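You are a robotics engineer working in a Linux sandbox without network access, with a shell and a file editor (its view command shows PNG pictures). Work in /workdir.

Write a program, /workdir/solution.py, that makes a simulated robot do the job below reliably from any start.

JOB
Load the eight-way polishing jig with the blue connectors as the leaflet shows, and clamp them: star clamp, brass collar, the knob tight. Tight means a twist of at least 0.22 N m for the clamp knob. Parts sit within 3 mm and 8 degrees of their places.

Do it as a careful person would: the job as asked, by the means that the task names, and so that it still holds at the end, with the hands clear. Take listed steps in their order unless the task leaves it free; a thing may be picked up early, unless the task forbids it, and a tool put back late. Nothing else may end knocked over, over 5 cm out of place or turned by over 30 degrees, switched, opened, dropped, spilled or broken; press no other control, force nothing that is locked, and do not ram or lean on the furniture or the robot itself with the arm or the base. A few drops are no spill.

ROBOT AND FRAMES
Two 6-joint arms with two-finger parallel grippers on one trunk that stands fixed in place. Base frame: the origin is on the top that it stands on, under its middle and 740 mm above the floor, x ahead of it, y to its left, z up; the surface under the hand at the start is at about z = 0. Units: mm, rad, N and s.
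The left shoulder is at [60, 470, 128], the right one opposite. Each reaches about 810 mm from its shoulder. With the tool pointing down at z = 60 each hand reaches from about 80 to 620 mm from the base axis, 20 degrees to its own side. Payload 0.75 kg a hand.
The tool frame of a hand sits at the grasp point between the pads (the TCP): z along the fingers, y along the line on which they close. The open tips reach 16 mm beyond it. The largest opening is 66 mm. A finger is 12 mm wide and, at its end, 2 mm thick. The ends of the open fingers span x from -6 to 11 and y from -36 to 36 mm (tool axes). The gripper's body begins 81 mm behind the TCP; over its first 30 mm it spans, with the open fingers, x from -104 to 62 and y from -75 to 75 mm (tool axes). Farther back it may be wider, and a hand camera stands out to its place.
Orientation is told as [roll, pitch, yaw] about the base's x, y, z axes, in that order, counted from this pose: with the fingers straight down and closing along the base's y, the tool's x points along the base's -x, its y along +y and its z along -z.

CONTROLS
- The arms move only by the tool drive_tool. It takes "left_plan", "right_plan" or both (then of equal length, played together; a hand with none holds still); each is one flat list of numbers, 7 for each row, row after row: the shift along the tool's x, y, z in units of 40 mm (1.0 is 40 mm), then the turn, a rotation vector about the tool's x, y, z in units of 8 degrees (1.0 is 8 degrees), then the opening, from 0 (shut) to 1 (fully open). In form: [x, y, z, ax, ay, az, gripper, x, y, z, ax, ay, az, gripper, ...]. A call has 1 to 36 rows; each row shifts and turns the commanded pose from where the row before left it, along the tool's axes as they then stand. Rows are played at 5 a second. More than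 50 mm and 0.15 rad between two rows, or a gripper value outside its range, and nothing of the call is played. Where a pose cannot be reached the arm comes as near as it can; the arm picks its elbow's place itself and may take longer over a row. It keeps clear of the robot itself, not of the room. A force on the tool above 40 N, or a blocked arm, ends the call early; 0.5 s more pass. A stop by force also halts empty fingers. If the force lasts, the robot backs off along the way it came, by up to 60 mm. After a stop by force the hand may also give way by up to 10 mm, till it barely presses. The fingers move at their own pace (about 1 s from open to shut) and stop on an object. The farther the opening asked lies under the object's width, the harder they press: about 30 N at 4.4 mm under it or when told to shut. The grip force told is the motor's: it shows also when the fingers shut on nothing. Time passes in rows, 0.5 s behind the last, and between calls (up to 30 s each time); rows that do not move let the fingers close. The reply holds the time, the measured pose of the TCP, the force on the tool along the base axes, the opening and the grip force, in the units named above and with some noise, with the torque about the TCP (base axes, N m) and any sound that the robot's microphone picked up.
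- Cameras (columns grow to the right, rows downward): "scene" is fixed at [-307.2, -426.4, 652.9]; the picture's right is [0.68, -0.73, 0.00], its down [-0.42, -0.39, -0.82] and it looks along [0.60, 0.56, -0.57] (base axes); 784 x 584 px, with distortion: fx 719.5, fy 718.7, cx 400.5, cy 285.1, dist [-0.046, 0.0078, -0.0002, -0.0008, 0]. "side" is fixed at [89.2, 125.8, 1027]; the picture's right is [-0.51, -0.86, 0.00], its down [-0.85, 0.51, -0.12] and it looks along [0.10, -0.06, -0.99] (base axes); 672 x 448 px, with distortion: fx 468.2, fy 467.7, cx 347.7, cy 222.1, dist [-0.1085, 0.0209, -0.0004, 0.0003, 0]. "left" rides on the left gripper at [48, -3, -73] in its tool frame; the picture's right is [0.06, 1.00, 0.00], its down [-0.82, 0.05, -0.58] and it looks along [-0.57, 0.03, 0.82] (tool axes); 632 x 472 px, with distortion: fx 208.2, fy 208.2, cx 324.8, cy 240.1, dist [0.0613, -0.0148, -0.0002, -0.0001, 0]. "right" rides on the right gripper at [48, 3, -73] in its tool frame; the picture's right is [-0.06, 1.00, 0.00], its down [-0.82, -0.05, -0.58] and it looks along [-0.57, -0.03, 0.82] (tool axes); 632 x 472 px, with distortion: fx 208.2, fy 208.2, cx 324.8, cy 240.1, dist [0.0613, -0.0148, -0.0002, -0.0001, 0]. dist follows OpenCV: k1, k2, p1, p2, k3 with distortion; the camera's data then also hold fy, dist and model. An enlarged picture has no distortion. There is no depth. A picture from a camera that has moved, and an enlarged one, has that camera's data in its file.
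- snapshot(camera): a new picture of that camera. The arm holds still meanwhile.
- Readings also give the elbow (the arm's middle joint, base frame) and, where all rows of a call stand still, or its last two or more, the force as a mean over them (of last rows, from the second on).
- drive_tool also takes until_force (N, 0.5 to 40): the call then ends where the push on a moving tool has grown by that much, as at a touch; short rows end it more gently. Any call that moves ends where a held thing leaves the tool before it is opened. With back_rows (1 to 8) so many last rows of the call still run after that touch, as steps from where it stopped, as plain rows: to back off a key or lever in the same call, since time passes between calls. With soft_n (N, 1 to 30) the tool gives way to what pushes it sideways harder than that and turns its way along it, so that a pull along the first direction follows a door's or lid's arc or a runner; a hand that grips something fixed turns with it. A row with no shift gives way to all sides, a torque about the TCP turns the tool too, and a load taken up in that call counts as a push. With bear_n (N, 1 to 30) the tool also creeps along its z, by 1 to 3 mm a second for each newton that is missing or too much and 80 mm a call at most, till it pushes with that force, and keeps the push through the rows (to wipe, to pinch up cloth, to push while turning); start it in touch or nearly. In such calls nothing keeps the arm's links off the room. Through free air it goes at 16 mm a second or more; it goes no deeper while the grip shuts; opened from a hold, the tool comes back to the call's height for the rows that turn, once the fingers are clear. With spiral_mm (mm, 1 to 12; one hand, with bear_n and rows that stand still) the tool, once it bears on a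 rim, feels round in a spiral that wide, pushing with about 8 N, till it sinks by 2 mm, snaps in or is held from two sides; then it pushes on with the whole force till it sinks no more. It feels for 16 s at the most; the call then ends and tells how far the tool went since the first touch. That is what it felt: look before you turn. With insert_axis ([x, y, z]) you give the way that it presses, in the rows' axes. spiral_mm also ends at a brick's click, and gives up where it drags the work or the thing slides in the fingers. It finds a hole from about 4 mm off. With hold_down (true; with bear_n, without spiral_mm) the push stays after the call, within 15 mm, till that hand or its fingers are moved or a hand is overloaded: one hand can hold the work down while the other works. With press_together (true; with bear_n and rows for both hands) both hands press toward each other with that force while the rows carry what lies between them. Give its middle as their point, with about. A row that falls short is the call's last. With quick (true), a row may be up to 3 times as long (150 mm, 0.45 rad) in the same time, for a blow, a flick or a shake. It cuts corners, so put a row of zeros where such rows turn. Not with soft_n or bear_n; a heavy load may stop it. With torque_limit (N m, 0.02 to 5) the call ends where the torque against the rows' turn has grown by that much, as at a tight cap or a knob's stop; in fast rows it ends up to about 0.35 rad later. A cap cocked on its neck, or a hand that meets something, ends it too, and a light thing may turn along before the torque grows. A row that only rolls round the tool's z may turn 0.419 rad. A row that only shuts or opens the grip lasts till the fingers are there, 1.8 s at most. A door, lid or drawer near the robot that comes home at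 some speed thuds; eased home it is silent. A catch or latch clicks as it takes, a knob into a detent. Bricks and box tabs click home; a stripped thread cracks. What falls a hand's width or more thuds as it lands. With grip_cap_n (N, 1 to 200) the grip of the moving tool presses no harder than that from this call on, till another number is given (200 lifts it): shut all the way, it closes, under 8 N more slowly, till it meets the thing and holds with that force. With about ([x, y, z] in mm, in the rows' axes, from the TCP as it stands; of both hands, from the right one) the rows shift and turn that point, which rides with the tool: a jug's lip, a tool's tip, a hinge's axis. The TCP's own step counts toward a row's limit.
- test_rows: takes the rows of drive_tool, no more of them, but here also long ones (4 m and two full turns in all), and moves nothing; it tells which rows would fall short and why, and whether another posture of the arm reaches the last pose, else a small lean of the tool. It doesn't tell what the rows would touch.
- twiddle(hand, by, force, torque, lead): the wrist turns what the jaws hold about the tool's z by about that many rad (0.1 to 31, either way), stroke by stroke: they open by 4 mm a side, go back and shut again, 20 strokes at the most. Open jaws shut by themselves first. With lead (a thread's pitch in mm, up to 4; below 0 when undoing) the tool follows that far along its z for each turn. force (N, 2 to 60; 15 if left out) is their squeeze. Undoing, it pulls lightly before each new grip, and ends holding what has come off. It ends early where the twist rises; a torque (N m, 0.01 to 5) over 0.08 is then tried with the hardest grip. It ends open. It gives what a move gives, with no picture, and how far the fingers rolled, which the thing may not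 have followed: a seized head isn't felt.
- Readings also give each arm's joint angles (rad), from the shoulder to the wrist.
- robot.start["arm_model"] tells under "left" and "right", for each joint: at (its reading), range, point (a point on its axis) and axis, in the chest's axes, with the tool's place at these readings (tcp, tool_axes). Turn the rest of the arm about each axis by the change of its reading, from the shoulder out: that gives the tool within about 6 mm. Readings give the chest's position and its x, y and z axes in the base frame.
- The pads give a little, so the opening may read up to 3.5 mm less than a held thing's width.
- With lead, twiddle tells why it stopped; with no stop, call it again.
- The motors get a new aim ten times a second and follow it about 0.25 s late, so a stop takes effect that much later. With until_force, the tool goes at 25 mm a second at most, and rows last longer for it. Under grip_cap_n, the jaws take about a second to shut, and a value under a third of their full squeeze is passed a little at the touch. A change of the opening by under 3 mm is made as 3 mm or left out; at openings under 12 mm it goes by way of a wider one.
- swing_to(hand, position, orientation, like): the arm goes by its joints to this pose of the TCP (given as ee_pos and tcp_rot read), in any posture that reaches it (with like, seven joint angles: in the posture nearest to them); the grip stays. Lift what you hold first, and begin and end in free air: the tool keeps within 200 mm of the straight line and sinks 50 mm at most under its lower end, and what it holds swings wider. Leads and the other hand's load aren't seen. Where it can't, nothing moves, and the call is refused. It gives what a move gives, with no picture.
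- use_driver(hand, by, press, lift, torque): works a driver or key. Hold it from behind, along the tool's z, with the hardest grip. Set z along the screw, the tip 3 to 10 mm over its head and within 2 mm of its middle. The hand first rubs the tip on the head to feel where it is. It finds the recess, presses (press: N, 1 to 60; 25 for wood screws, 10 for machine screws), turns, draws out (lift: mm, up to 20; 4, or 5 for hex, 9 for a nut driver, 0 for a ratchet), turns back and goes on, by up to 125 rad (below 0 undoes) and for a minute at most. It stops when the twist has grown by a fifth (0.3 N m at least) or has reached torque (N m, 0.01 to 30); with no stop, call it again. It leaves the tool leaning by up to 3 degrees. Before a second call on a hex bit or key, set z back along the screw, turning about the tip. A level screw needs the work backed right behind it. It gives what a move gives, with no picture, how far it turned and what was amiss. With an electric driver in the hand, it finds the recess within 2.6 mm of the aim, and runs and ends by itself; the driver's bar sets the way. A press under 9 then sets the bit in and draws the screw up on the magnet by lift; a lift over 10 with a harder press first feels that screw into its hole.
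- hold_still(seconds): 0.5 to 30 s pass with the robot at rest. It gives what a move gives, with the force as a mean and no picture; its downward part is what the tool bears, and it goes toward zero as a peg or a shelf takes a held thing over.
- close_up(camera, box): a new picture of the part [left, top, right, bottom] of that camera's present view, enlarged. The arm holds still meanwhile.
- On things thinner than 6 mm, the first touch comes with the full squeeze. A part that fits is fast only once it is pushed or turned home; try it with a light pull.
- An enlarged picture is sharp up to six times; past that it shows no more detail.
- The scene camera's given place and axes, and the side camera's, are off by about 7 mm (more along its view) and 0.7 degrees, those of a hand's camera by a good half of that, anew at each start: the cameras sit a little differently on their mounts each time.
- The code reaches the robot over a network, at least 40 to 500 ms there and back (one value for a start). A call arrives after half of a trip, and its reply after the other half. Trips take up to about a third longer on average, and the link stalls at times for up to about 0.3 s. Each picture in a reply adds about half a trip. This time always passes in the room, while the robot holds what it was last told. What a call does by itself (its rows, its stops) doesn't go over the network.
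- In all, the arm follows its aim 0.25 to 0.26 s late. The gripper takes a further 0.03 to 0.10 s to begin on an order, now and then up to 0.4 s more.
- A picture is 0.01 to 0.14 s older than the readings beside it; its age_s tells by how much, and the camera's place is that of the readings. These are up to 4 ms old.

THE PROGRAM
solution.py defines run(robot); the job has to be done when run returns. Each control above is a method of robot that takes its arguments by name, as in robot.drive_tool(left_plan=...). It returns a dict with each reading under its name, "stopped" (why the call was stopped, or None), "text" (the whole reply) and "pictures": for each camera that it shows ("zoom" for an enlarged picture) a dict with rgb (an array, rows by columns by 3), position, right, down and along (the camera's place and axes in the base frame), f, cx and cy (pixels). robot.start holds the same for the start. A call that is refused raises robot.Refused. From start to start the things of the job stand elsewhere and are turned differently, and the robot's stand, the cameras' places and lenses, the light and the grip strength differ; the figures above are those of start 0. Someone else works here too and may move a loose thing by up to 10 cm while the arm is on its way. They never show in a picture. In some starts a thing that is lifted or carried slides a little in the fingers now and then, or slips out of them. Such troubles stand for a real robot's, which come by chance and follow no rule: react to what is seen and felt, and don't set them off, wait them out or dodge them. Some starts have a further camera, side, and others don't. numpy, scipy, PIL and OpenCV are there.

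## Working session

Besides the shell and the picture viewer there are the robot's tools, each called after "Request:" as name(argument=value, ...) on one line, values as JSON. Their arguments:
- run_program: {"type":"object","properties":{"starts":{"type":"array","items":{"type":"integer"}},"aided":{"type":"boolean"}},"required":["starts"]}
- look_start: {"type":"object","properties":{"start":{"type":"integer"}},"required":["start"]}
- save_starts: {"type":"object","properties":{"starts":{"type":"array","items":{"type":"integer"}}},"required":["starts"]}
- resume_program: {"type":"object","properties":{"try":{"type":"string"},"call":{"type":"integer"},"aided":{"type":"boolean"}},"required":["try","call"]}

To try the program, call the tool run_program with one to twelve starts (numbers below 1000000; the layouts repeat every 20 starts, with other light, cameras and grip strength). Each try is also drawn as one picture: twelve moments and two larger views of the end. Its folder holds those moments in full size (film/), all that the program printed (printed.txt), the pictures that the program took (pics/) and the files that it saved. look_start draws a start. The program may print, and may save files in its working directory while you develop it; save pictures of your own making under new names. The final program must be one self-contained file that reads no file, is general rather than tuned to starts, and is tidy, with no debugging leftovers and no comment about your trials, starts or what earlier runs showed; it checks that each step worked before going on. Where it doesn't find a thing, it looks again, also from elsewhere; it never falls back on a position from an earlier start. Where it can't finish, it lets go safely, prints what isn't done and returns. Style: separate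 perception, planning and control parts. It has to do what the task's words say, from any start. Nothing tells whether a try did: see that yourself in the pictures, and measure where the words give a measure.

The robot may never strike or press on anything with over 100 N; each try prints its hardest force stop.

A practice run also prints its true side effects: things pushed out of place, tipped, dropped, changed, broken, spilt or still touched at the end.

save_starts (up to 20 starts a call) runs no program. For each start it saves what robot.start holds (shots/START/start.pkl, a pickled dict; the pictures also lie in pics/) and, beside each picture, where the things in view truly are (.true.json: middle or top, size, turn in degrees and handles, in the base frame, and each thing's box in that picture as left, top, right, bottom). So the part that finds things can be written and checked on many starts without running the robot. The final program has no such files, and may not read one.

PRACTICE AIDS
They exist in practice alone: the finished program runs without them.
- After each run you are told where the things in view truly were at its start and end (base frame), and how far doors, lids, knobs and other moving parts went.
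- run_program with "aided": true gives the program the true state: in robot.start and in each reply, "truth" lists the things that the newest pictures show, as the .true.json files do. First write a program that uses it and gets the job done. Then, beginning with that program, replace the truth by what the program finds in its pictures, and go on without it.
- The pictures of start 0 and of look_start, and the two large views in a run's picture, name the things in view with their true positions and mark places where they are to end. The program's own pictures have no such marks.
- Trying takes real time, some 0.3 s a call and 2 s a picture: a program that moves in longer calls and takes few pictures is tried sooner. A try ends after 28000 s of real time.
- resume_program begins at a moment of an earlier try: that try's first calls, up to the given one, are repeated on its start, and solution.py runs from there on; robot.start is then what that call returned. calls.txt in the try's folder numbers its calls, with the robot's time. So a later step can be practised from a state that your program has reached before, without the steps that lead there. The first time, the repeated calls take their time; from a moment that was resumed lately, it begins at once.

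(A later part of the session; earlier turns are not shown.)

```bash
cd /workdir && cat src/60_arm.py src/54_plan.py
```

```text
# ======================================================================================
# Control: one arm
# ======================================================================================

class Setback(Exception):
    """A step did not work out; it may be tried anew."""


class Arm:
    """Moves one arm. Poses are true ones; `aim` holds the joint angles that the motors were last told to take.

    The joints stick, so an exact pose is always approached from the same side, with the slack taken up."""

    RUN_UP = np.array([0.008, -0.04, -0.03, 0.012, 0.03, 0.012])

    def __init__(self, robot, hand, calibration):
        self.robot, self.hand, self.calibration = robot, hand, calibration
        self.kinematics = calibration.arms[hand]
        self.reply = robot.start
        self.aim, self.opening = self.joints, self.width
        self.lag = np.zeros(6)

    def reading(self, name):
        return np.array(self.reply[f"{self.hand}_{name}"], float)

    @property
    def joints(self):
        return self.reading("joint angles")[self.kinematics.used]

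    @property
    def width(self):
        return float(self.reading("gripper_width"))

    @property
    def tool(self):
        return self.calibration.tool(self.hand, self.joints)

    @property
    def told_tool(self):
        return pose(self.reading("ee_pos"), Rotation.from_euler("xyz", self.reading("tcp_rot")).as_matrix() @ DOWN)

    def plan(self, rows):
        scale, opening = np.repeat([40, 8 * DEG], 3), np.clip(self.opening / FULL_OPENING, 0, 1)
        return {f"{self.hand}_plan": [float(x) for row in rows for x in (*(row / scale), opening)]}

    def rows(self, path):
        poses = [self.kinematics.forward(q) for q in path]
        return [six_of(inverse(a) @ b) for a, b in zip(poses, poses[1:])]

    def can_reach(self, target):
        """Asks the robot whether it can come down to this pose."""
        above, goal = (self.kinematics.posture(T) for T in (self.kinematics.within_reach(up(100) @ target), target))
        if above is None or goal is None:
            return False
        path = [self.aim] + self.kinematics.line(self.aim, above, 60)[2::3] + [above, goal + self.RUN_UP, goal]
        return "fall short" not in self.robot.test_rows(**self.plan(self.rows(path)))["text"]

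    def drive(self, rows, **options):
        """Plays rows of (shift, turn); True if they were played to their end."""
        self.reply = self.robot.drive_tool(**self.plan(rows), **options)
        if self.reply["stopped"]:
            self.aim = self.joints
        return not self.reply["stopped"]

    def follow(self, path):
        rows = [self.aim]
        for q in path:
            step = six_of(inverse(self.kinematics.forward(rows[-1])) @ self.kinematics.forward(q))
            rows += list(np.linspace(rows[-1], q, 2 + int(max(norm(step[:3]) / 45, norm(step[3:]) / 0.14)))[1:])
        path = rows[1:]
        for first in range(0, len(path), 36):
            part = [self.aim] + path[first:first + 36]
            self.aim = part[-1].copy()
            if not self.drive(self.rows(part)):
                raise Setback(f"the {self.hand} arm was {self.reply['stopped']}")
            if "out of reach" in self.reply["text"]:
                trace("SHORT", [line for line in self.reply["text"].splitlines() if "out of reach" in line])
                return self.relax()

    def solve(self, target, near):
        joints = None if near is None else self.calibration.joints(self.hand, target, near)
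        if joints is None:
            raise Setback(f"the {self.hand} arm does not reach {target[:3, 3].round()}")
        return joints

    def aim_for(self, target):
        """The aim that takes the tool from where it is to a pose nearby."""
        return self.aim + self.solve(target, self.joints) - self.joints

    def run_up(self, aim):
        return [aim + self.RUN_UP * share for share in (1, 1, 0.6, 0.3, 0.1, 0, 0)]

    def travel(self, *waypoints, exact=False):
        """Goes through free air along straight lines."""
        path = [self.aim]
        for number, target in enumerate(waypoints, 1):
            target = self.kinematics.within_reach(target)
            goal = self.solve(target, self.kinematics.posture(target))
            if exact and number == len(waypoints):
                path += self.kinematics.line(path[-1], goal + self.lag + self.RUN_UP, 35)[:-1]
                path += self.run_up(goal + self.lag)
            elif np.abs(goal - path[-1]).max() > 0.01:
                path += self.kinematics.line(path[-1], goal, 35) + [goal]
        self.follow(path[1:] + path[-1:] * (0 if exact else 1))

    def settle(self, target, share=1.0):
        """Corrects the aim by a share of the way to a pose nearby, and comes down to it anew."""
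        self.follow(self.run_up(self.aim + share * (self.aim_for(target) - self.aim)))
        self.lag = np.clip(self.aim - self.joints, -0.03, 0.03)

    def lower(self, target, step=4):
        """After an exact move: goes straight on down."""
        aim = self.aim_for(target)
        self.follow(self.kinematics.line(self.aim, aim, step) + [aim] * 2)

    def lead(self, rising):
        """How far the aim has to be ahead of the joints to carry the arm (rising = 0) or to raise it (rising = 1)."""
        reach = norm((self.tool[:3, 3] - self.kinematics.shoulder)[:2]) / 1000
        return np.array([0, -0.040 * reach, -0.006, 0, 0, 0]) + rising * np.array([0, -0.033 * reach, -0.008, 0, 0.004, 0])

    def lift(self, height):
        lead = self.lead(1) + (self.aim - self.joints) * [1, 0, 0, 1, 0, 1]
        aim = self.solve(self.kinematics.within_reach(up(height) @ self.tool), self.joints) + lead
        self.follow([self.joints + lead] + self.kinematics.line(self.joints + lead, aim, 6) + [aim] * 2)

    def relax(self):
        """Tells the motors just to carry the arm where it is."""
        aim = self.joints + self.lead(0)
        tool = self.kinematics.forward(aim)
        self.reply = self.robot.swing_to(hand=self.hand, position=tool[:3, 3].tolist(),
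                                         orientation=Rotation.from_matrix(tool[:3, :3] @ DOWN).as_euler("xyz").tolist(),
                                         like=self.reading("joint angles").tolist())
        self.aim = aim

    def grip(self, opening):
        self.opening = opening
        self.follow([self.aim] * 3)

    def press(self, rows, force=4, **options):
        """Creeps straight down, for so many rows, till the tool bears on something with this force."""
        self.drive([np.zeros(6)] * rows, bear_n=force, insert_axis=(-self.tool[2, :3]).tolist(), **options)

    def roll(self, angle, step, rest=0, **options):
        """Turns the last joint alone, clockwise; True if nothing stopped it."""
        count = int(np.clip(np.ceil(abs(angle) / step), 1, 36 - rest))
        self.aim = self.aim + np.r_[np.zeros(5), angle * self.kinematics.clockwise]
        return self.drive([np.r_[np.zeros(5), angle / count]] * count + [np.zeros(6)] * rest, **options)

    @property
    def twist(self):
        """The torque with which the wrist turns what it holds clockwise, its own friction included."""
        return float(-self.tool[:3, 2] @ self.reading("wrist_torque"))


# ======================================================================================
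# Planning: what is where on the bench, which hand takes what, and how
# ======================================================================================

LEAFLET_ORDER = (4, 5, 6, 7, 0, 1, 2, 3)
SEATS = {STAR: 46.0, COLLAR: 80.0, KNOB: 92.0}
CRUISE = 130.0
STROKE, KNOB_TWIST = 300 * DEG, 0.31
LEANS = (0.0, 12 * DEG, 24 * DEG)
UNREACHABLE = 1e4
TRUNK = [Solid(drum(52, 0, 100)), Solid(drum(24, 100, 900))]


def up(height):
    return pose([0, 0, height])


def hand_points(opening, fingers=True):
    """Points on the underside of the gripper, in the tool's frame."""
    body = [[x, y, -81] for x in np.linspace(-104, 62, 11) for y in np.linspace(-75, 75, 10)]
    camera = [[66, y, -60] for y in (-21, 0, 21)]
    edges = np.concatenate([solid.ends for solid in finger_shape(opening)])
    along = [edges[:, 0] + (edges[:, 1] - edges[:, 0]) * share for share in (0, 0.33, 0.67, 1)]
    points = np.vstack([body, camera] + along)
    return points if fingers else points[points[:, 2] < -40]


class Holder:
    """A socket of the jig or a slot of a rack. `content` is "blue", "other" or None."""

    def __init__(self, fixture, T):
        self.fixture, self.T, self.content = fixture, T, None


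class Bench:
    """What is known of the things on the table. `loose` tells where the loose parts are, `missing` where those
    that have to be looked for were last seen, `stacked` which are on the post."""

    def __init__(self, calibration):
        self.calibration = calibration
        self.fixtures, self.holders, self.stacked = {}, [], []
        self.loose, self.missing = {}, {}
        self.unknown = np.zeros(GRID.shape[:2], np.float32)

    def add_fixture(self, name, kind, place, holders):
        self.calibration.add_thing(name, place)
        self.fixtures[name] = kind
        self.holders += [Holder(name, T) for T in holders]

    @property
    def sockets(self):
        """The jig's sockets in the order in which the leaflet fills them."""
        return [self.holders[index] for index in LEAFLET_ORDER]

    @property
    def slots(self):
        return [holder for holder in self.holders if holder.fixture != "jig"]

    def place(self, holder):
        return self.calibration.place(holder.fixture) @ holder.T

    def load(self, fixture, but=None):
        """The parts that a fixture carries, in its frame."""
        solids = [solid for holder in self.holders if holder.fixture == fixture and holder.content and holder is not but
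                  for solid in connector_shape(holder.T)]
        if fixture == "jig":
            solids += [Solid(apply(up(SEATS[kind]), solid.corners)) for kind in self.stacked for solid in kind.shape]
        return solids

    def things(self, but=None):
        things = [(kind.shape + self.load(name), self.calibration.place(name)) for name, kind in self.fixtures.items()]
        return things + [(kind.shape, place) for kind, place in self.loose.items() if kind is not but]

    @staticmethod
    def relief(things, margin):
        heights = np.zeros(GRID.shape[:2], np.float32)
        bodies = [apply(place, solid.corners) for solids, place in things for solid in solids]
        for corners in sorted(bodies, key=lambda corners: corners[:, 2].max()):
            outline = cv2.convexHull(np.stack(cell_of(corners)[::-1], 1).astype(np.int32))
            cv2.fillConvexPoly(heights, outline, float(corners[:, 2].max()))
        size = 2 * int(margin / CELL) + 1
        return cv2.dilate(heights, cv2.getStructuringElement(cv2.MORPH_ELLIPSE, (size, size)))

    def note_unknown(self, top_views):
        """Whatever is neither bare table nor a known thing is taken to rise steeply from its edge."""
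        bare = (np.max([top.layers["bare"] for top in top_views], 0) > 0.5) | (self.relief(self.things(), 14) > 0)
        bare = cv2.morphologyEx(bare.astype(np.uint8), cv2.MORPH_CLOSE, np.ones((7, 7), np.uint8))
        depth = cv2.distanceTransform(1 - bare, cv2.DIST_L2, 5) * CELL
        self.unknown = np.where(depth > 0, np.minimum(2.7 * depth + 20, 300), 0).astype(np.float32)

    def obstacles(self, but=None):
        return Obstacles(np.maximum(self.unknown, self.relief(self.things(but) + [(TRUNK, np.eye(4))], 0)))


class Obstacles:
    """How high things stand over the table."""

    def __init__(self, heights):
        self.heights = heights
        self.grown = [cv2.dilate(heights, cv2.getStructuringElement(cv2.MORPH_ELLIPSE, (size, size))) for size in (7, 21)]

    def intrusion(self, points):
        """How deep the points come into the safety margins of things (mm; the wide margin counts a tenth)."""
        depths = [np.where(heights > 0, heights + 6, 0) - points[:, 2] for heights in
                  (grown[cell_of(points)] for grown in self.grown)]
        return max(depths[0].max(), 0) + 0.1 * max(depths[1].max(), 0)


def strain(kinematics, target):
    """A cost for working with the tool at this pose, which grows toward the limits of the arm and near the trunk."""
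    stretch = kinematics.stretch(target)
    q = kinematics.posture(target) if stretch < 0.955 else None
    if q is None or kinematics.room(q) < 0.12:
        return UNREACHABLE
    body = apply(target, [0, 0, -100])[:2]
    crowding = max(195 - norm(body - kinematics.shoulder[:2]), 135 - norm(body), 0)
    return 150 * max(stretch - 0.88, 0) + 10 * max(0.35 - kinematics.room(q), 0) + 0.3 * abs(q[5]) + 0.4 * crowding


def holder_grip(bench, obstacles, hand, holder, grip):
    """The better way round to stand a connector in a holder with the tool at `grip` on it: (cost, its pose in the
    fixture). The camera had best be on the jig's outer side and on the robot's side of a rack."""
    options, points = [], hand_points(CONNECTOR.width, fingers=False)
    for flip in (0.0, np.pi):
        T = holder.T @ flat_pose(0, 0, 0, flip)
        place = bench.calibration.place(holder.fixture) @ T
        awkward = 12 * (flip != 0) if holder.fixture == "jig" else 3 * (place[0, 0] > 0)
        cost = strain(bench.calibration.arms[hand], place @ grip) + obstacles.intrusion(apply(place @ grip, points))
        options.append((cost + awkward, T))
    return min(options, key=lambda option: option[0])


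def plan_connector(bench):
    """The next move that brings a blue connector to the next empty socket: (hand, lean, from, to), or None.

    All that are left are shared out at once, so that none is left where no hand can bring it in; one that no hand
    takes all the way is first moved to a slot nearer to the other hand."""
    obstacles = bench.obstacles()
    ways = [(hand, lean) for hand in bench.calibration.arms for lean in LEANS]
    sources = [slot for slot in bench.slots if slot.content == "blue"]
    targets = [socket for socket in bench.sockets if not socket.content]
    spare = [slot for slot in bench.slots if not slot.content]
    if not sources:
        return None
    costs = {holder: np.array([holder_grip(bench, obstacles, hand, holder, grip_pose(CONNECTOR.grip, 0, lean))[0] + 3 * lean
                               for hand, lean in ways]) for holder in sources + targets + spare}

    def move(source, target):
        total = costs[source] + costs[target]
        return total.min() + 0.002 * norm((bench.place(source) - bench.place(target))[:2, 3]), ways[np.argmin(total)]

    table = np.array([[min(move(source, target)[0], 1000 - 50 * turn_number) for source in sources]
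                      for turn_number, target in enumerate(targets)])
    table = table[:len(sources)]
    source, target = sources[linear_sum_assignment(table)[1][0]], targets[0]
    if move(source, target)[0] >= UNREACHABLE:
        relays = [(move(source, slot)[0] + move(slot, target)[0], k) for k, slot in enumerate(spare)]
        if min(relays, default=[UNREACHABLE])[0] >= UNREACHABLE:
            return None
        target = spare[min(relays)[1]]
    return (*move(source, target)[1], source, target)


def destination(bench, hand, grip, target):
    """The target, or a free slot if the connector has got too crooked in the fingers to go in there."""
    obstacles = bench.obstacles()
    holders = [target] + [slot for slot in bench.slots if not slot.content]
    return min(holders, key=lambda holder: holder_grip(bench, obstacles, hand, holder, grip)[0] + 60 * (holder is not target))


def table_grips(bench, obstacles, hand, kind, place, opening):
    """The grips from above on a part that stands at this place, the best first: (cost, the tool's pose on the part)."""
    points, step = hand_points(opening), {KNOB: 30 * DEG, CONNECTOR: np.pi}.get(kind, 15 * DEG)
    options = []
    for lean in LEANS:
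        if options and min(cost for cost, _ in options) < 6:
            break
        for signed in {lean, -lean}:
            for facing in np.arange(0, 6.28, step):
                grip = grip_pose(kind.grip + 4 * lean, facing, signed, 0.5 if kind is KNOB else FINGER_MIDDLE)
                cost = strain(bench.calibration.arms[hand], place @ grip) + obstacles.intrusion(apply(place @ grip, points))
                options.append((cost + (6 + 10 * lean) * (lean > 0), grip))
    return sorted(options, key=lambda option: option[0])


def free_spots(bench, obstacles, hands, kind, near):
    """Places on the table, the handiest first, where a part can stand free and these hands reach it."""
    room = cv2.distanceTransform((obstacles.heights == 0).astype(np.uint8), cv2.DIST_L2, 5) * CELL
    spots = []
    for x, y in GRID[::8, ::8][room[::8, ::8] > kind.radius + 22]:
        tool = flat_pose(x, y) @ grip_pose(kind.grip)
        stretches = [bench.calibration.arms[hand].stretch(tool) for hand in hands]
        if 0.4 < min(stretches) and max(stretches) < 0.94 and np.hypot(x, y) > 140:
            cost = 300 * max(max(stretches) - 0.86, 0) + 0.3 * max(kind.radius + 60 - room[cell_of([x, y])], 0)
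            spots.append((cost + 0.02 * norm([x, y] - near[:2, 3]), x, y))
    return [flat_pose(x, y) for _, x, y in sorted(spots)[:12]]
```

```bash
cd /workdir && cat src/10_geometry.py src/20_parts.py src/36_eye.py
```

```text
import numpy as np
import cv2
from scipy.spatial import ConvexHull
from scipy.spatial.transform import Rotation
from scipy.linalg import block_diag
from scipy.optimize import linear_sum_assignment

# ======================================================================================
# Geometry: poses are 4 x 4 matrices, lengths mm, angles rad
# ======================================================================================

DEG = np.pi / 180
DOWN = np.diag([-1.0, 1.0, -1.0])


def pose(position=(0, 0, 0), rotation=None):
    T = np.eye(4)
    T[:3, 3] = position
    if rotation is not None:
        T[:3, :3] = rotation
    return T


def turn(vector):
    return cv2.Rodrigues(np.asarray(vector, float))[0]


def turn_of(rotation):
    return Rotation.from_matrix(rotation).as_rotvec()


def about_z(angle):
    return turn([0, 0, angle])


def flat_pose(x, y, z=0.0, yaw=0.0):
    return pose([x, y, z], about_z(yaw))


def nudge(six):
    return pose(six[:3], turn(six[3:]))


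def six_of(T):
    return np.r_[T[:3, 3], turn_of(T[:3, :3])]


def inverse(T):
    return pose(-T[:3, :3].T @ T[:3, 3], T[:3, :3].T)


def apply(T, points):
    return np.asarray(points, float) @ T[:3, :3].T + T[:3, 3]


def yaw_of(T):
    return np.arctan2(T[1, 0], T[0, 0])


def wrap(angle, period=2 * np.pi):
    return (angle + period / 2) % period - period / 2


def norm(vector):
    return float(np.linalg.norm(vector))


def angle_about(axis, a, b):
    """The turn about the axis that takes the direction a toward b."""
    return np.arctan2(axis @ np.cross(a, b), a @ b - (a @ axis) * (b @ axis))


def doubt_of(shift, angle, frame=np.eye(4)):
    """The covariance of a pose that may be shifted and turned by so much about the given frame (in its own axes)."""
    R, p = frame[:3, :3], frame[:3, 3]
    carry = np.block([[R, np.cross(p, R.T).T], [np.zeros((3, 3)), R]])
    return carry @ np.diag(np.r_[np.ones(3) * shift, np.ones(3) * angle] ** 2) @ carry.T


class Solid:
    """A convex piece of a model. `tone` names the picture channel in which it stands out from its background;
    pieces with the same `body` show no edge against each other."""

    def __init__(self, corners, tone=None, weight=1.0, body=None):
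        self.tone, self.weight, self.body = tone, weight, body
        corners = np.asarray(corners, float)
        hull = ConvexHull(corners)
        self.corners = corners[hull.vertices]
        self.middle = self.corners.mean(0)
        self.radius = np.linalg.norm(self.corners - self.middle, axis=1).max()
        planes = hull.equations
        self.planes = planes[np.unique(np.round(planes, 4) + 0.0, axis=0, return_index=True)[1]]
        ends, sides = [], []
        for face, others in enumerate(hull.neighbors):
            for k, other in enumerate(others):
                if other > face and planes[face, :3] @ planes[other, :3] < 1 - 1e-7:
                    ends.append(corners[np.delete(hull.simplices[face], k)])
                    sides.append(planes[[face, other]])
        self.ends, self.sides = np.array(ends), np.array(sides)

    def outline(self, eye):
        facing = self.sides @ np.r_[eye, 1.0] > 0
        return self.ends[facing[:, 0] != facing[:, 1]]

    def hides(self, eye, points, margin=0.0):
        """For each point, whether the body, grown by the margin, lies between it and the eye."""
        rays = points - eye
        length = np.linalg.norm(rays, axis=1)
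        offset = self.middle - eye
        near = offset @ offset - (rays @ offset / length) ** 2 < (self.radius + 2 * abs(margin) + 1) ** 2
        hidden = np.zeros(len(points), bool)
        if near.any():
            height = self.planes @ np.r_[eye, 1.0] - margin
            rate = rays[near] @ self.planes[:, :3].T
            rate[np.abs(rate) < 1e-9] = 1e-9
            crossing = -height / rate
            enter = np.where(rate < 0, crossing, 0).max(1)
            leave = np.where(rate > 0, crossing, 1).min(1)
            hidden[near] = enter < np.minimum(leave, 1 - 0.3 / length[near])
        return hidden


def rectangle(width, depth):
    return np.array([[1, 1], [-1, 1], [-1, -1], [1, -1]]) * [width / 2, depth / 2]


def polygon(radius, count=24, start=0.0):
    angles = start + np.arange(count) * 2 * np.pi / count
    return radius * np.c_[np.cos(angles), np.sin(angles)]


def stack(*layers):
    """The corners of a body given by (cross-section, height) layers."""
    return np.vstack([np.c_[section, np.full(len(section), z)] for section, z in layers])


def box(width, depth, bottom, top, bevel=0.0):
    full, inset = rectangle(width, depth), rectangle(width - 2 * bevel, depth - 2 * bevel)
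    if not bevel:
        return stack((full, bottom), (full, top))
    return stack((inset, bottom), (full, bottom + bevel), (full, top - bevel), (inset, top))


def drum(radius, bottom, top, bevel=0.0, count=24):
    full, inset = polygon(radius, count), polygon(radius - bevel, count)
    if not bevel:
        return stack((full, bottom), (full, top))
    return stack((inset, bottom), (full, bottom + bevel), (full, top - bevel), (inset, top))


# ======================================================================================
# The shapes of the things and of the fingers, each in its own frame (origin under its middle)
# ======================================================================================

SOCKET_RING = 36.0
SOCKET_FLOOR, SOCKET_TOP = 21.8, 30.5
POST_SHOULDER, POST_TOP = 86.0, 100.0
RACK_FLOOR, RACK_SLOT_TOP, RACK_PITCH = 10.0, 17.0, 32.0
BODY_HEIGHT, CONNECTOR_HEIGHT = 22.3, 52.0
STAR_PLATE, STAR_HEIGHT, COLLAR_HEIGHT, KNOB_HEIGHT = 3.8, 34.0, 12.0, 20.0
FINGER_TIP, FINGER_MIDDLE, FULL_OPENING = 16.0, 3.5, 66.0


def slab(width, depth, bottom, top, bevel):
    full = rectangle(width, depth)
    return stack((full, bottom), (full, top - bevel), (rectangle(width - 2 * bevel, depth - 2 * bevel), top))


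def socket_pose(index):
    """Where a connector's foot sits in the jig; its x points outward."""
    return flat_pose(0, 0, SOCKET_FLOOR, index * 45 * DEG) @ flat_pose(SOCKET_RING, 0)


def slot_pose(index):
    return flat_pose(0, RACK_PITCH * (index - 2), RACK_FLOOR)


def grip_pose(height, facing=0.0, lean=0.0, middle=FINGER_MIDDLE):
    """The tool's pose with its fingertips so high over a point. Its camera lies in the direction `facing`,
    and it leans that way by `lean`."""
    return (flat_pose(0, 0, height, facing) @ pose(rotation=turn([0, lean, 0]) @ np.diag([1.0, -1.0, -1.0]))
            @ pose([-middle, 0, -FINGER_TIP]))


def connector_shape(T=np.eye(4), tone="blue", weight=1.0):
    boot = stack((polygon(3.35, 12), BODY_HEIGHT), (polygon(1.4, 12), CONNECTOR_HEIGHT))
    return [Solid(apply(T, box(7.1, 8.9, 0, BODY_HEIGHT)), tone, weight, "connector"),
            Solid(apply(T, boot), tone, weight / 2, "connector")]


def jig_shape():
    rim = polygon(51.8 / np.cos(22.5 * DEG), 8, 22.5 * DEG)
    solids = [Solid(slab(139.7, 139.7, 0.25, 12, 1.25), "dark"),
              Solid(stack((rim, SOCKET_FLOOR - 0.3), (rim, SOCKET_FLOOR)), "light", 0.7),
              Solid(stack((rim * 0.995, 12), (rim * 0.995, SOCKET_FLOOR - 0.3))),
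              Solid(drum(6, SOCKET_FLOOR, POST_SHOULDER, count=12)),
              Solid(drum(4, POST_SHOULDER, POST_TOP, count=12))]
    for k in range(4):
        side = flat_pose(0, 0, 0, k * 90 * DEG)
        solids.append(Solid(apply(side @ flat_pose(59.1, 0), slab(11.95, 32.1, 11.7, 20.1, 0.6)), "light"))
        solids.append(Solid(apply(side @ flat_pose(59.05, 59.05), drum(3.85, 12, 12.5, count=12)), "light"))
    for k in range(8):
        solids.append(Solid(apply(socket_pose(k), box(14.0, 15.65, 0, SOCKET_TOP - SOCKET_FLOOR)), "dark"))
    return solids


def rack_shape(shaded=False):
    """With its sides in the shade, only the rack's top stands out."""
    solids = [Solid(slab(34.4, 188.6, 0, RACK_FLOOR, 0.5), "light")]
    if shaded:
        solids = [Solid(box(34, 188.2, RACK_FLOOR - 0.4, RACK_FLOOR), "light"), Solid(box(33.8, 188, 0, RACK_FLOOR - 0.4))]
    for end in (-1, 1):
        solids.append(Solid(apply(flat_pose(0, 85.65 * end), drum(3.85, RACK_FLOOR, RACK_FLOOR + 0.5, count=12)), "dark"))
    for k in range(5):
        solids.append(Solid(apply(slot_pose(k), box(14.0, 16.0, 0, RACK_SLOT_TOP - RACK_FLOOR))))
    return solids


def star_shape():
    def slot_corner(index, radius, side):
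        return about_z(index * 45 * DEG)[:2, :2] @ [radius, 3.5 * side]

    sections = [np.array([slot_corner(k, 31.6, side) for k in range(8) for side in (-1, 1)])]
    sections += [np.array([slot_corner(k + step, radius, side) for radius in (31.6, 46.0)
                           for step, side in ((0, 1), (1, -1))]) for k in range(8)]
    pieces = [stack((section, 0), (section, STAR_PLATE)) for section in sections]
    return [Solid(piece, "red", body="star") for piece in pieces + [drum(13.5, STAR_PLATE, STAR_HEIGHT, 0.5)]]


def collar_shape(glaring=False):
    """Where its top mirrors a lamp, that shows white instead of yellow."""
    if not glaring:
        return [Solid(drum(16, 0, COLLAR_HEIGHT, 0.8, 32), "brass")]
    return [Solid(drum(16, 0, COLLAR_HEIGHT - 1, 0.8, 32), "brass", body="collar"),
            Solid(drum(15.6, COLLAR_HEIGHT - 1, COLLAR_HEIGHT, count=32), "light", body="collar")]


def knob_shape():
    lobes = [apply(flat_pose(0, 0, 0, k * 60 * DEG) @ flat_pose(11.95, 0), drum(6.55, 5, KNOB_HEIGHT, 0.6, 12))
             for k in range(6)]
    return [Solid(piece, "dark", body="knob") for piece in lobes + [drum(16.1, 5, KNOB_HEIGHT, 0.6), drum(9, 0, 5)]]


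def finger_shape(opening):
    """Both fingers in the tool's frame. Only their straight ends have an outline."""
    def section(z, side):
        share = (FINGER_TIP - z) / 40
        xs, ys = (-1.5 - 14.5 * share, 8.5 + 7.84 * share), (4.06 * share, 1.66 + 18.1 * share)
        return np.array([[x, side * (opening / 2 + y)] for x in xs for y in ys]), z

    solids = []
    for side in (-1, 1):
        knee = np.array([[x, side * (opening / 2 + y)] for x in (-24, 22) for y in (3, 32)])
        solids.append(Solid(stack(section(FINGER_TIP, side), section(-9, side)), "dark", body="finger"))
        solids.append(Solid(stack(section(-9, side), section(-24, side), (knee, -42), (knee, -80)), body="finger"))
    return solids


class Kind:
    """A kind of thing. Seen from above it fills `outline` in the top view's `layer`; turned by `period` it looks the
    same. A loose part is `width` wide where it is held, with the fingertips `grip` over its foot. `looks` are its
    shape and other ways in which it may show."""

    def __init__(self, name, shape, layer, outline, period, width=0.0, grip=0.0, looks=()):
        self.name, self.shape, self.layer, self.outline, self.period = name, shape, layer, outline, period
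        self.width, self.grip, self.looks = width, grip, [shape, *looks]
        self.radius = np.linalg.norm(outline, axis=1).max()
        self.height = max(solid.corners[:, 2].max() for solid in shape)


JIG = Kind("jig", jig_shape(), "filled", rectangle(140, 140), 90 * DEG)
RACK = Kind("rack", rack_shape(), "filled", rectangle(34, 188), 180 * DEG, looks=[rack_shape(shaded=True)])
CONNECTOR = Kind("blue connector", connector_shape(), "blue", rectangle(7, 9), 180 * DEG, 8.0, 13.3)
STAR = Kind("star clamp", star_shape(), "red", polygon(45), 45 * DEG, 27.0, 18.0)
COLLAR = Kind("brass collar", collar_shape(), "brass", polygon(16), 0.0, 30.5, 3.0, [collar_shape(glaring=True)])
KNOB = Kind("clamp knob", knob_shape(), "dark", polygon(18), 60 * DEG, 35.0, 7.0)


REACHES = [0.03, 0.02, 0.01, 0.007]
FINGER_BOX, HELD_BOX = [195, 130, 455, 325], [190, 110, 450, 305]


class Shot:
    """A picture from a hand's camera, with what the arm read at that moment."""

    def __init__(self, eye, picture):
        self.eye, self.view, self.held = eye, View(picture), eye.held
        self.joints, self.width = eye.arm.joints, eye.arm.width

    @property
    def camera(self):
        return self.eye.calibration.tool(self.eye.hand, self.joints) @ self.eye.mount

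    def screens(self):
        """What is in the way of the view: the fingers and what they hold."""
        tool = inverse(self.eye.mount)
        screens = [(finger_shape(self.width), tool, 1.0)]
        return screens + ([(self.held.kind.shape, tool @ self.held.T, 1.5)] if self.held else [])

    def top_view(self):
        tips = [[FINGER_MIDDLE + 5, side * self.width / 2, FINGER_TIP] for side in (-1, 1)]
        return TopView(self.view, self.camera, self.view.project(apply(inverse(self.eye.mount), tips))[:, 1].min() - 4)

    def identify(self, kind, guess, any_yaw=True, swing=0.006, slack=(8, 8, 1.2), others=()):
        """Fits a thing that stands upright near the guess; the fit's pose is in the base frame.

        `others` are solids, in the guess's frame, that may hide it."""
        camera, fits = self.camera, []
        screens = self.screens() + [(others, inverse(camera) @ guess, 0.5)]
        round_one = any_yaw and kind.period and len(kind.outline) > 4
        for yaw in np.arange(0, kind.period - 0.01, 15 * DEG) if round_one else [0.0]:
            T = inverse(camera) @ guess @ flat_pose(0, 0, 0, yaw)
            doubt = doubt_of(slack, [0.004, 0.004, 0.15]) + doubt_of(0.3, swing, inverse(T))
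            for shape in kind.looks:
                swung = swing_onto(self.view, shape, T, max(0.04, 1.5 * slack[0] / norm(T[:3, 3])), screens)
                fits += [fit_outline(self.view, shape, T, doubt, REACHES, screens, start, 0.4 if kind.width else 0.0)
                         for start in ([swung, T] if kind.width else [swung])]
        best = max(fits, key=lambda fit: fit.count)
        best.T = camera @ best.T
        return best

    def sight(self, name, kind, others=(), reach=0.04):
        """Fits a fixed thing and lets the calibration learn from it. Returns its pose as seen, or None."""
        eye = self.eye
        expected, doubt, _ = eye.calibration.expect(eye.hand, self.joints, name)
        guess = inverse(eye.mount) @ expected
        screens = self.screens() + [(others, guess, 1.0)]
        fit = max((fit_outline(self.view, shape, guess, 2 * doubt, REACHES, screens,
                               swing_onto(self.view, shape, guess, reach, screens)) for shape in kind.looks),
                  key=lambda fit: fit.count)
        trace("sight", name, fit.support, fit.count, (inverse(guess) @ fit.T)[:3, 3])
        if fit.support < 0.45 or fit.count < 50:
            return None
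        eye.calibration.correct(eye.hand, self.joints, name, eye.mount @ fit.T, 4 * fit.covariance)
        return self.camera @ fit.T

    def content(self, place):
        """What stands in the holder at this place: "blue", "other" or None."""
        points = [[x, y, z] for x in (-2, 0, 2) for y in (-2, 0, 2) for z in (16, 20, 24, 28)]
        r, g, b = sample(self.view.rgb, self.view.project(apply(inverse(self.camera) @ place, points))[None])[0].T + 15
        if np.mean((b > 1.35 * r) & (b > 0.95 * g)) > 0.4:
            return "blue"
        return "other" if np.mean(g > 1.3 * r) > 0.4 else None

    def confirm(self, kind, place, doubt, others=()):
        """Fits a part at the place where it should be; the fit's pose is relative to that place."""
        guess = inverse(self.camera) @ place
        fit = fit_outline(self.view, kind.shape, guess, doubt, [0.02, 0.012, 0.008, 0.005],
                          self.screens() + [(others, guess, 0.5)])
        fit.T = inverse(guess) @ fit.T
        return fit


class Held:
    """A part between the fingers. `T` is its pose in the tool's frame, `gripped` the pose from which it may have crept."""

    def __init__(self, kind, T):
        self.kind, self.T, self.gripped = kind, T, T

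    @property
    def upright(self):
        return self.T[2, 2] < -np.cos(7 * DEG)


class Eye:
    """The camera on one hand. `mount` is its true pose in the tool's frame, `held` what the fingers hold."""

    def __init__(self, arm):
        self.arm, self.robot, self.hand, self.calibration = arm, arm.robot, arm.hand, arm.calibration
        self.mount, self.mount_support, self.held = None, 0.0, None
        self.lens = View(self.robot.start["pictures"][self.hand])

    def shoot(self, box=None):
        if box is None:
            return Shot(self, self.robot.snapshot(camera=self.hand)["pictures"][self.hand])
        return Shot(self, self.robot.close_up(camera=self.hand, box=box)["pictures"]["zoom"])

    def shoot_at(self, point, radius):
        """An enlarged picture of what lies within this radius of a point."""
        point = apply(inverse(self.arm.tool @ self.mount), point)
        size = np.array([self.lens.width, self.lens.height])
        half = size / size[1] * np.clip(1.3 * radius / point[2] * self.lens.focal[0], size[1] / 8, size[1] / 2.2)
        middle = np.clip(self.lens.project(point[None])[0], half, size - half)
        return self.shoot([int(edge) for edge in (*(middle - half), *(middle + half))])

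    def find_mount(self):
        """Finds how the camera sits on the hand from the outline of the open fingers."""
        view, fingers = self.shoot(FINGER_BOX).view, finger_shape(self.arm.width)
        told = inverse(self.arm.told_tool) @ view.told
        fits = [fit_outline(view, fingers, inverse(told), doubt_of([3, 3, 5], 0.005, told), [0.02, 0.012, 0.008, 0.005],
                            start=swing_onto(view, fingers, pose([0, 0, depth]) @ inverse(told), 0.13))
                for depth in (-9, -4.5, 0, 4.5, 9)]
        best = max(fits, key=lambda fit: fit.count)
        if self.mount is None or best.support > self.mount_support:
            self.mount, self.mount_support = inverse(best.T), best.support

    def see_held(self):
        """Looks how the part sits in the fingers now. True if it is seen there."""
        held, view, tool = self.held, self.shoot(HELD_BOX).view, inverse(self.mount)
        shape, guess, fingers = held.kind.shape, tool @ held.gripped, [(finger_shape(self.arm.width), tool, 0.2)]
        pinch = inverse(held.gripped) @ pose([FINGER_MIDDLE, 0, FINGER_TIP - 2])

        def fit(doubt, start):
            return fit_outline(view, shape, guess, doubt, [0.03, 0.02, 0.012, 0.008, 0.005], fingers, start, 0.15)

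        def slid(down, tilt):
            start = guess @ pinch @ nudge(np.array([0, 0, down, 0, tilt, 0])) @ inverse(pinch)
            return fit(doubt_of([3, 0.7, 4], [0.02, 0.2, 0.05], pinch), swing_onto(view, shape, start, 0.06, fingers))

        best = fit(doubt_of([1.3, 0.7, 2.5], [0.02, 0.08, 0.03], pinch), tool @ held.T)
        trace("held", held.kind.name, best.support, best.count, six_of(inverse(guess) @ best.T))
        if best.support < 0.6:
            other = max((slid(down, tilt) for down in (0, 5) for tilt in (0, -0.25, 0.25)), key=lambda fit: fit.count)
            trace("  slid", other.support, other.count, six_of(inverse(guess) @ other.T))
            if other.count > 1.2 * best.count and other.support > 0.45:
                best, held.gripped = other, self.mount @ other.T
        if best.support > 0.3:
            held.T = self.mount @ best.T
        return best.support > 0.3
```

```bash
cd /workdir && grep -n "sticks" runs/028_start90/trace.txt runs/028_start96/trace.txt; awk '$1>490 && $1<590' runs/028_start90/trace.txt | grep -v " sight " | cut -c1-200; echo; awk '$1>580 && $1<690' runs/028_start96/trace.txt | grep -v " sight " | cut -c1-200
```

```text
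runs/028_start90/trace.txt:289:541.1 #340 PRINT Setback: the star clamp sticks 27 mm over its place
runs/028_start96/trace.txt:317:634.4 #359 PRINT Setback: the star clamp sticks 26 mm over its place
491.8 #319 loose star clamp False 0.87 152 [ 79.01 140.85   0.11   0.     0.01  -0.1 ]
491.8 #319 align [ 0.37 -0.87 -0.86] [0.17 0.13 0.25]
495.0 #321 loose star clamp False 0.91 175 [ 79.6  141.44  -0.28   0.     0.01  -0.1 ]
495.0 #321 around star clamp [-0.32 -0.08 -2.06]
499.3 #324 held star clamp 0.85 289 [ 0.77 -0.59  0.86 -0.    0.01  0.01]
505.1 #326 held star clamp 0.82 279 [ 0.83 -0.56  0.9  -0.01  0.    0.01]
505.1 #327 align [ 1.65 -2.4   7.41] [-0.27 -0.73  0.32]
507.8 #329 align [-0.62  0.53 -2.71] [ 0.22  0.63 -0.03]
510.0 #331 align [-0.01  0.   -0.44] [ 0.03 -0.09 -0.04]
510.0 #332 held star clamp 0.80 275 [ 0.86 -0.55  0.89 -0.01  0.    0.01]
517.6 #334 foot [ 1.49  0.11 27.37] [ 0.1   0.37 -0.1 ] [-3.6  7.2  2.9]
522.1 #336 foot [ 1.52  0.16 27.45] [ 0.    0.2  -0.05] [ 2.8 -5.3 15.2]
523.9 #338 foot [ 1.53  0.09 27.38] [ 0.03  0.19 -0.08] [-0.5  0.2  8.8]
541.1 #340 foot [ 1.94 -0.05 26.76] [-0.06  0.27 -0.46] [  6.  -14.1  10.2]
541.1 #340 PRINT Setback: the star clamp sticks 27 mm over its place
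548.5 #344 held star clamp 0.83 301 [ 0.33 -0.34  1.73 -0.01  0.    0.11]
548.5 #345 align [ 1.37 -0.32 -1.4 ] [ 0.14 -0.35  5.94]
551.3 #347 align [-0.29 -0.98 -0.15] [-0.12 -0.19 -0.23]
553.5 #349 align [-2.52  0.14 -0.41] [ 0.29 -0.1   0.14]
555.9 #351 align [ 2.04  0.48 -0.51] [-0.25  0.44  0.02]
558.3 #353 align [ 0.33 -0.44  2.96] [-0.24 -0.32  0.03]
558.3 #354 held star clamp 0.81 290 [ 0.35 -0.25  1.67 -0.01  0.    0.11]
565.8 #356 foot [ 1.41 -0.24 -0.24] [-0.05  0.62 -0.04] [0.  1.1 7.1]
572.3 #361 sits star clamp 0.82 323 [ 0.87 -1.39 -0.75] [-0.18  0.01 -0.16]
572.3 #361 fetch brass collar {'right': np.float64(2.264504260378631), 'left': np.float64(47.40526733527803)} ['left', 'right']
577.5 #363 grip brass collar 2.26 90.00 0.00
585.8 #365 loose brass collar True 0.93 161 [311.03 -94.29  -1.21   0.     0.     0.  ]
585.8 #366 grip brass collar 0.96 90.01 0.00
589.1 #368 loose brass collar False 0.78 53 [311.04 -94.25   0.11  -0.     0.    -0.01]
589.1 #368 align [1.27 0.54 6.9 ] [-0.14  0.15  0.45]

580.4 #336 loose star clamp False 0.93 176 [355.25 211.62  -0.06   0.     0.01   0.41]
580.4 #336 around star clamp [ 0.41  0.41 -0.48]
585.3 #339 held star clamp 0.94 354 [ 0.02 -0.24 -0.08 -0.    0.   -0.  ]
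590.1 #341 held star clamp 0.92 345 [ 0.01 -0.24  0.07 -0.    0.01 -0.  ]
590.1 #342 align [0.2  0.34 2.14] [-0.35 -0.18 -0.09]
593.1 #344 align [-0.15 -1.14  2.2 ] [ 0.06 -0.4  -0.13]
595.9 #346 align [-0.52  0.82 -1.65] [-0.17  0.4   0.39]
598.8 #348 align [ 0.35  1.08 -0.47] [ 0.01  0.11 -0.02]
601.6 #350 align [-0.08  0.81 -0.71] [-0.14  0.11  0.1 ]
601.6 #351 held star clamp 0.88 331 [-0.   -0.21  0.11 -0.    0.01 -0.  ]
609.7 #353 foot [ 1.13 -1.76 26.17] [ 0.04 -0.16 -0.12] [0.4 0.6 9.3]
614.4 #355 foot [ 1.15 -1.74 26.11] [ 0.03 -0.17 -0.11] [-1.7  3.7  7.1]
616.7 #357 foot [ 1.2  -1.78 26.06] [ 0.02 -0.17 -0.12] [ 2.1 -2.  13.4]
634.4 #359 foot [ 0.66 -1.33 26.  ] [-1.37 -1.15 -0.13] [  9.8 -16.8   9.4]
634.4 #359 PRINT Setback: the star clamp sticks 26 mm over its place
642.6 #363 held star clamp 0.93 346 [-1.38  1.71  0.54  0.06  0.06 -0.09]
642.6 #364 align [ 2.36 -3.62 -1.55] [-0.41 -4.6  -5.21]
646.1 #366 align [-0.52  1.14 -1.37] [-0.2  -0.06  0.36]
648.9 #368 align [-0.2   0.85  0.24] [-0.13 -0.13  0.05]
648.9 #369 held star clamp 0.90 334 [-1.37  1.75  0.61  0.06  0.06 -0.09]
657.1 #371 foot [ 0.43 -0.63 14.18] [ 0.47 -0.18 -0.67] [-0.4  1.4  4.6]
660.7 #373 foot [ 0.53 -0.46  5.84] [ 0.56 -0.14 -0.73] [-1.6  2.2  5.6]
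663.8 #375 foot [ 0.55 -0.38  0.32] [ 0.68 -0.07 -0.74] [-3.8  5.7  7.3]
671.2 #380 sits star clamp 0.86 347 [ 0.61 -0.48 -0.42] [-0.01 -0.03 -0.58]
671.2 #380 fetch brass collar {'right': np.float64(15.034852168465783), 'left': np.float64(23.913099309905988)} ['left']
676.9 #382 grip brass collar 0.03 -120.34 0.00
682.1 #384 loose brass collar True 0.93 125 [369.61 -62.35  -0.37  -0.     0.     0.  ]
682.1 #385 grip brass collar 0.04 -119.75 0.00
685.9 #387 loose brass collar False 0.83 40 [369.5  -61.45  -1.3   -0.     0.    -0.  ]
685.9 #387 align [ 1.31  1.35 -3.19] [0.22 0.06 0.41]
688.7 #389 loose brass collar False 0.87 59 [369.63 -62.31  -2.48  -0.     0.     0.01]
688.7 #389 align [-0.55  1.35  1.84] [ 0.01 -0.49 -0.6 ]
```

```bash
cd /workdir && cat pics.py showlog.py rep.py; python3 showlog.py runs/028_start90 325 345 | cut -c1-260
```

```text
"""pics.py run:call[:gamma] ... -> /tmp/m.png"""
from dev import *
import sys
ims=[];cache={}
for a in sys.argv[1:]:
    run,n=a.split(':')
    if run not in cache: cache[run]=load_log(run)[1]
    p=list(cache[run][int(n)-1][2]['pictures'].values())[0]
    im=cv2.resize((255*(p['rgb'][:,:,::-1]/255)**.75).astype(np.uint8),(474,354)); cv2.putText(im,a,(2,14),0,.5,(0,255,255),1); ims.append(im)
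ims+=[ims[0]*0]*(-len(ims)%3 if len(ims)>3 else 0)
cv2.imwrite('/tmp/m.png',np.vstack([np.hstack(ims[i:i+3]) for i in range(0,len(ims),3)]))
import sys,numpy as np
from dev import *
np.set_printoptions(linewidth=200,suppress=True,precision=1)
run,a,b=sys.argv[1],int(sys.argv[2]),int(sys.argv[3])
start,log=load_log(run)
for i in range(a-1,min(b,len(log))):
    n,kw,r=log[i]
    hand='left' if ('left_plan' in kw or kw.get('hand')=='left' or kw.get('camera')=='left') else 'right'
    plan=kw.get(hand+'_plan')
    d=''
    if plan is not None:
        p=np.array(plan).reshape(-1,7); d=f'rows {len(p)} sum {p[:,:3].sum(0)*40} turn {p[:,3:6].sum(0)*8} g {p[-1,6]*66:.1f}'
    o={k:v for k,v in kw.items() if not k.endswith('_plan') and k not in('position','orientation','like','insert_axis')}
    pic=[p['file'].split('/')[-1] for p in (r.get('pictures') or {}).values()]
    if pic: print(i+1,n,pic); continue
    print(i+1,n,hand,d,o,'t',round(r['t'],1),np.array(r[hand+'_ee_pos']),'F',np.array(r[hand+'_force']),'w',r[hand+'_gripper_width'],r[hand+'_grip_force'],r['stopped'] or '', [l for l in r['text'].split('\n') if 'sound' in l.lower() or 'heard' in l.lower()] or '')
"""short report of a batch: events and odd things from the traces"""
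import sys,glob,re
for d in sorted(glob.glob(f'runs/{sys.argv[1]}_*'),key=lambda d:int(d.split('start')[1])):
    L=open(d+'/trace.txt').read().split('\n'); print('==',d, 'aligns',sum(' align' in l for l in L),'feet',sum(' foot' in l for l in L))
    for l in L:
        v=[float(x) for x in re.findall(r'-?\d+\.\d*',l)]
        odd=('PRINT' in l and 'Done' not in l and 'knob took' not in l) or 'SHORT' in l
        if ' held ' in l: odd=v[1]<.42 or max(map(abs,v[-6:-3]))>4 or max(map(abs,v[-3:]))>.13
        if ' stands ' in l: odd=v[1]<.45
        if ' sits ' in l: odd=v[1]<.6 or abs(v[4])>2.7
        if ' loose ' in l: odd=v[1]<.62
        if ' sight ' in l: odd=v[1]<.5 and v[0]>45
        if ' put ' in l: odd=v[1]>30
        if ' around ' in l: odd=max(map(abs,v[1:]))>3.2
        if 'first stroke' in l: odd='None' not in l
        if odd: print('  ',l[:150])Traceback (most recent call last):
  File "/workdir/showlog.py", line 5, in <module>
    start,log=load_log(run)
              ~~~~~~~~^^^^^
  File "/workdir/dev.py", line 23, in load_log
    start,log=pickle.load(open(f'/workdir/runs/{run}/log.pkl','rb'))
                          ~~~~^^^^^^^^^^^^^^^^^^^^^^^^^^^^^^^^^^^^^
FileNotFoundError: [Errno 2] No such file or directory: '/workdir/runs/runs/028_start90/log.pkl'
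```

```bash
cd /workdir && python3 pics.py 028_start90:331 028_start90:334 028_start90:340 028_start90:353 028_start96:350 028_start96:353 028_start96:359 028_start96:368 028_start96:371 && python3 showlog.py 028_start90 330 342 | cut -c1-260
```

```text
330 drive_tool left rows 6 sum [ 1.3 -0.5 22.8] turn [ 0.2  0.6 -0.1] g 0.0 {} t 510.0 [300.9  -7.7 139.4] F [ 0.5 -2.9  3.6] w 26.6 22.8  
331 snapshot ['369_left.png']
332 close_up ['370_zoom.png']
333 drive_tool left rows 31 sum [0. 0. 0.] turn [0. 0. 0.] g 0.0 {'bear_n': 4} t 517.6 [301.8  -8.8 106. ] F [-3.6  7.2  2.9] w 26.3 22.8  
334 snapshot ['372_left.png']
335 drive_tool left rows 17 sum [0. 0. 0.] turn [0. 0. 0.] g 0.0 {'bear_n': 4} t 522.1 [301.9  -9.  105.9] F [ 2.8 -5.3 15.2] w 26.3 22.6  
336 snapshot ['375_left.png']
337 drive_tool left rows 4 sum [0. 0. 0.] turn [0. 0. 0.] g 0.0 {'bear_n': 8} t 523.9 [301.9  -9.  106. ] F [-0.5  0.2  8.8] w 26.3 23.2  
338 snapshot ['377_left.png']
339 drive_tool left rows 4 sum [0. 0. 0.] turn [0. 0. 0.] g 0.0 {'bear_n': 4, 'spiral_mm': 4} t 541.1 [302.1  -9.6 105.3] F [  6.  -14.1  10.2] w 26.3 23.0  
340 snapshot ['379_left.png']
341 swing_to left  {'hand': 'left'} t 542.3 [302.1  -9.4 105.4] F [-0.5  1.3 -1.5] w 26.3 23.4  
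342 drive_tool left rows 13 sum [ -2.9  -0.  -68.6] turn [-0.2 -1.   0.2] g 0.0 {} t 545.7 [301.2  -8.2 170.4] F [-2.7  7.4 -6.3] w 26.3 22.9  
```

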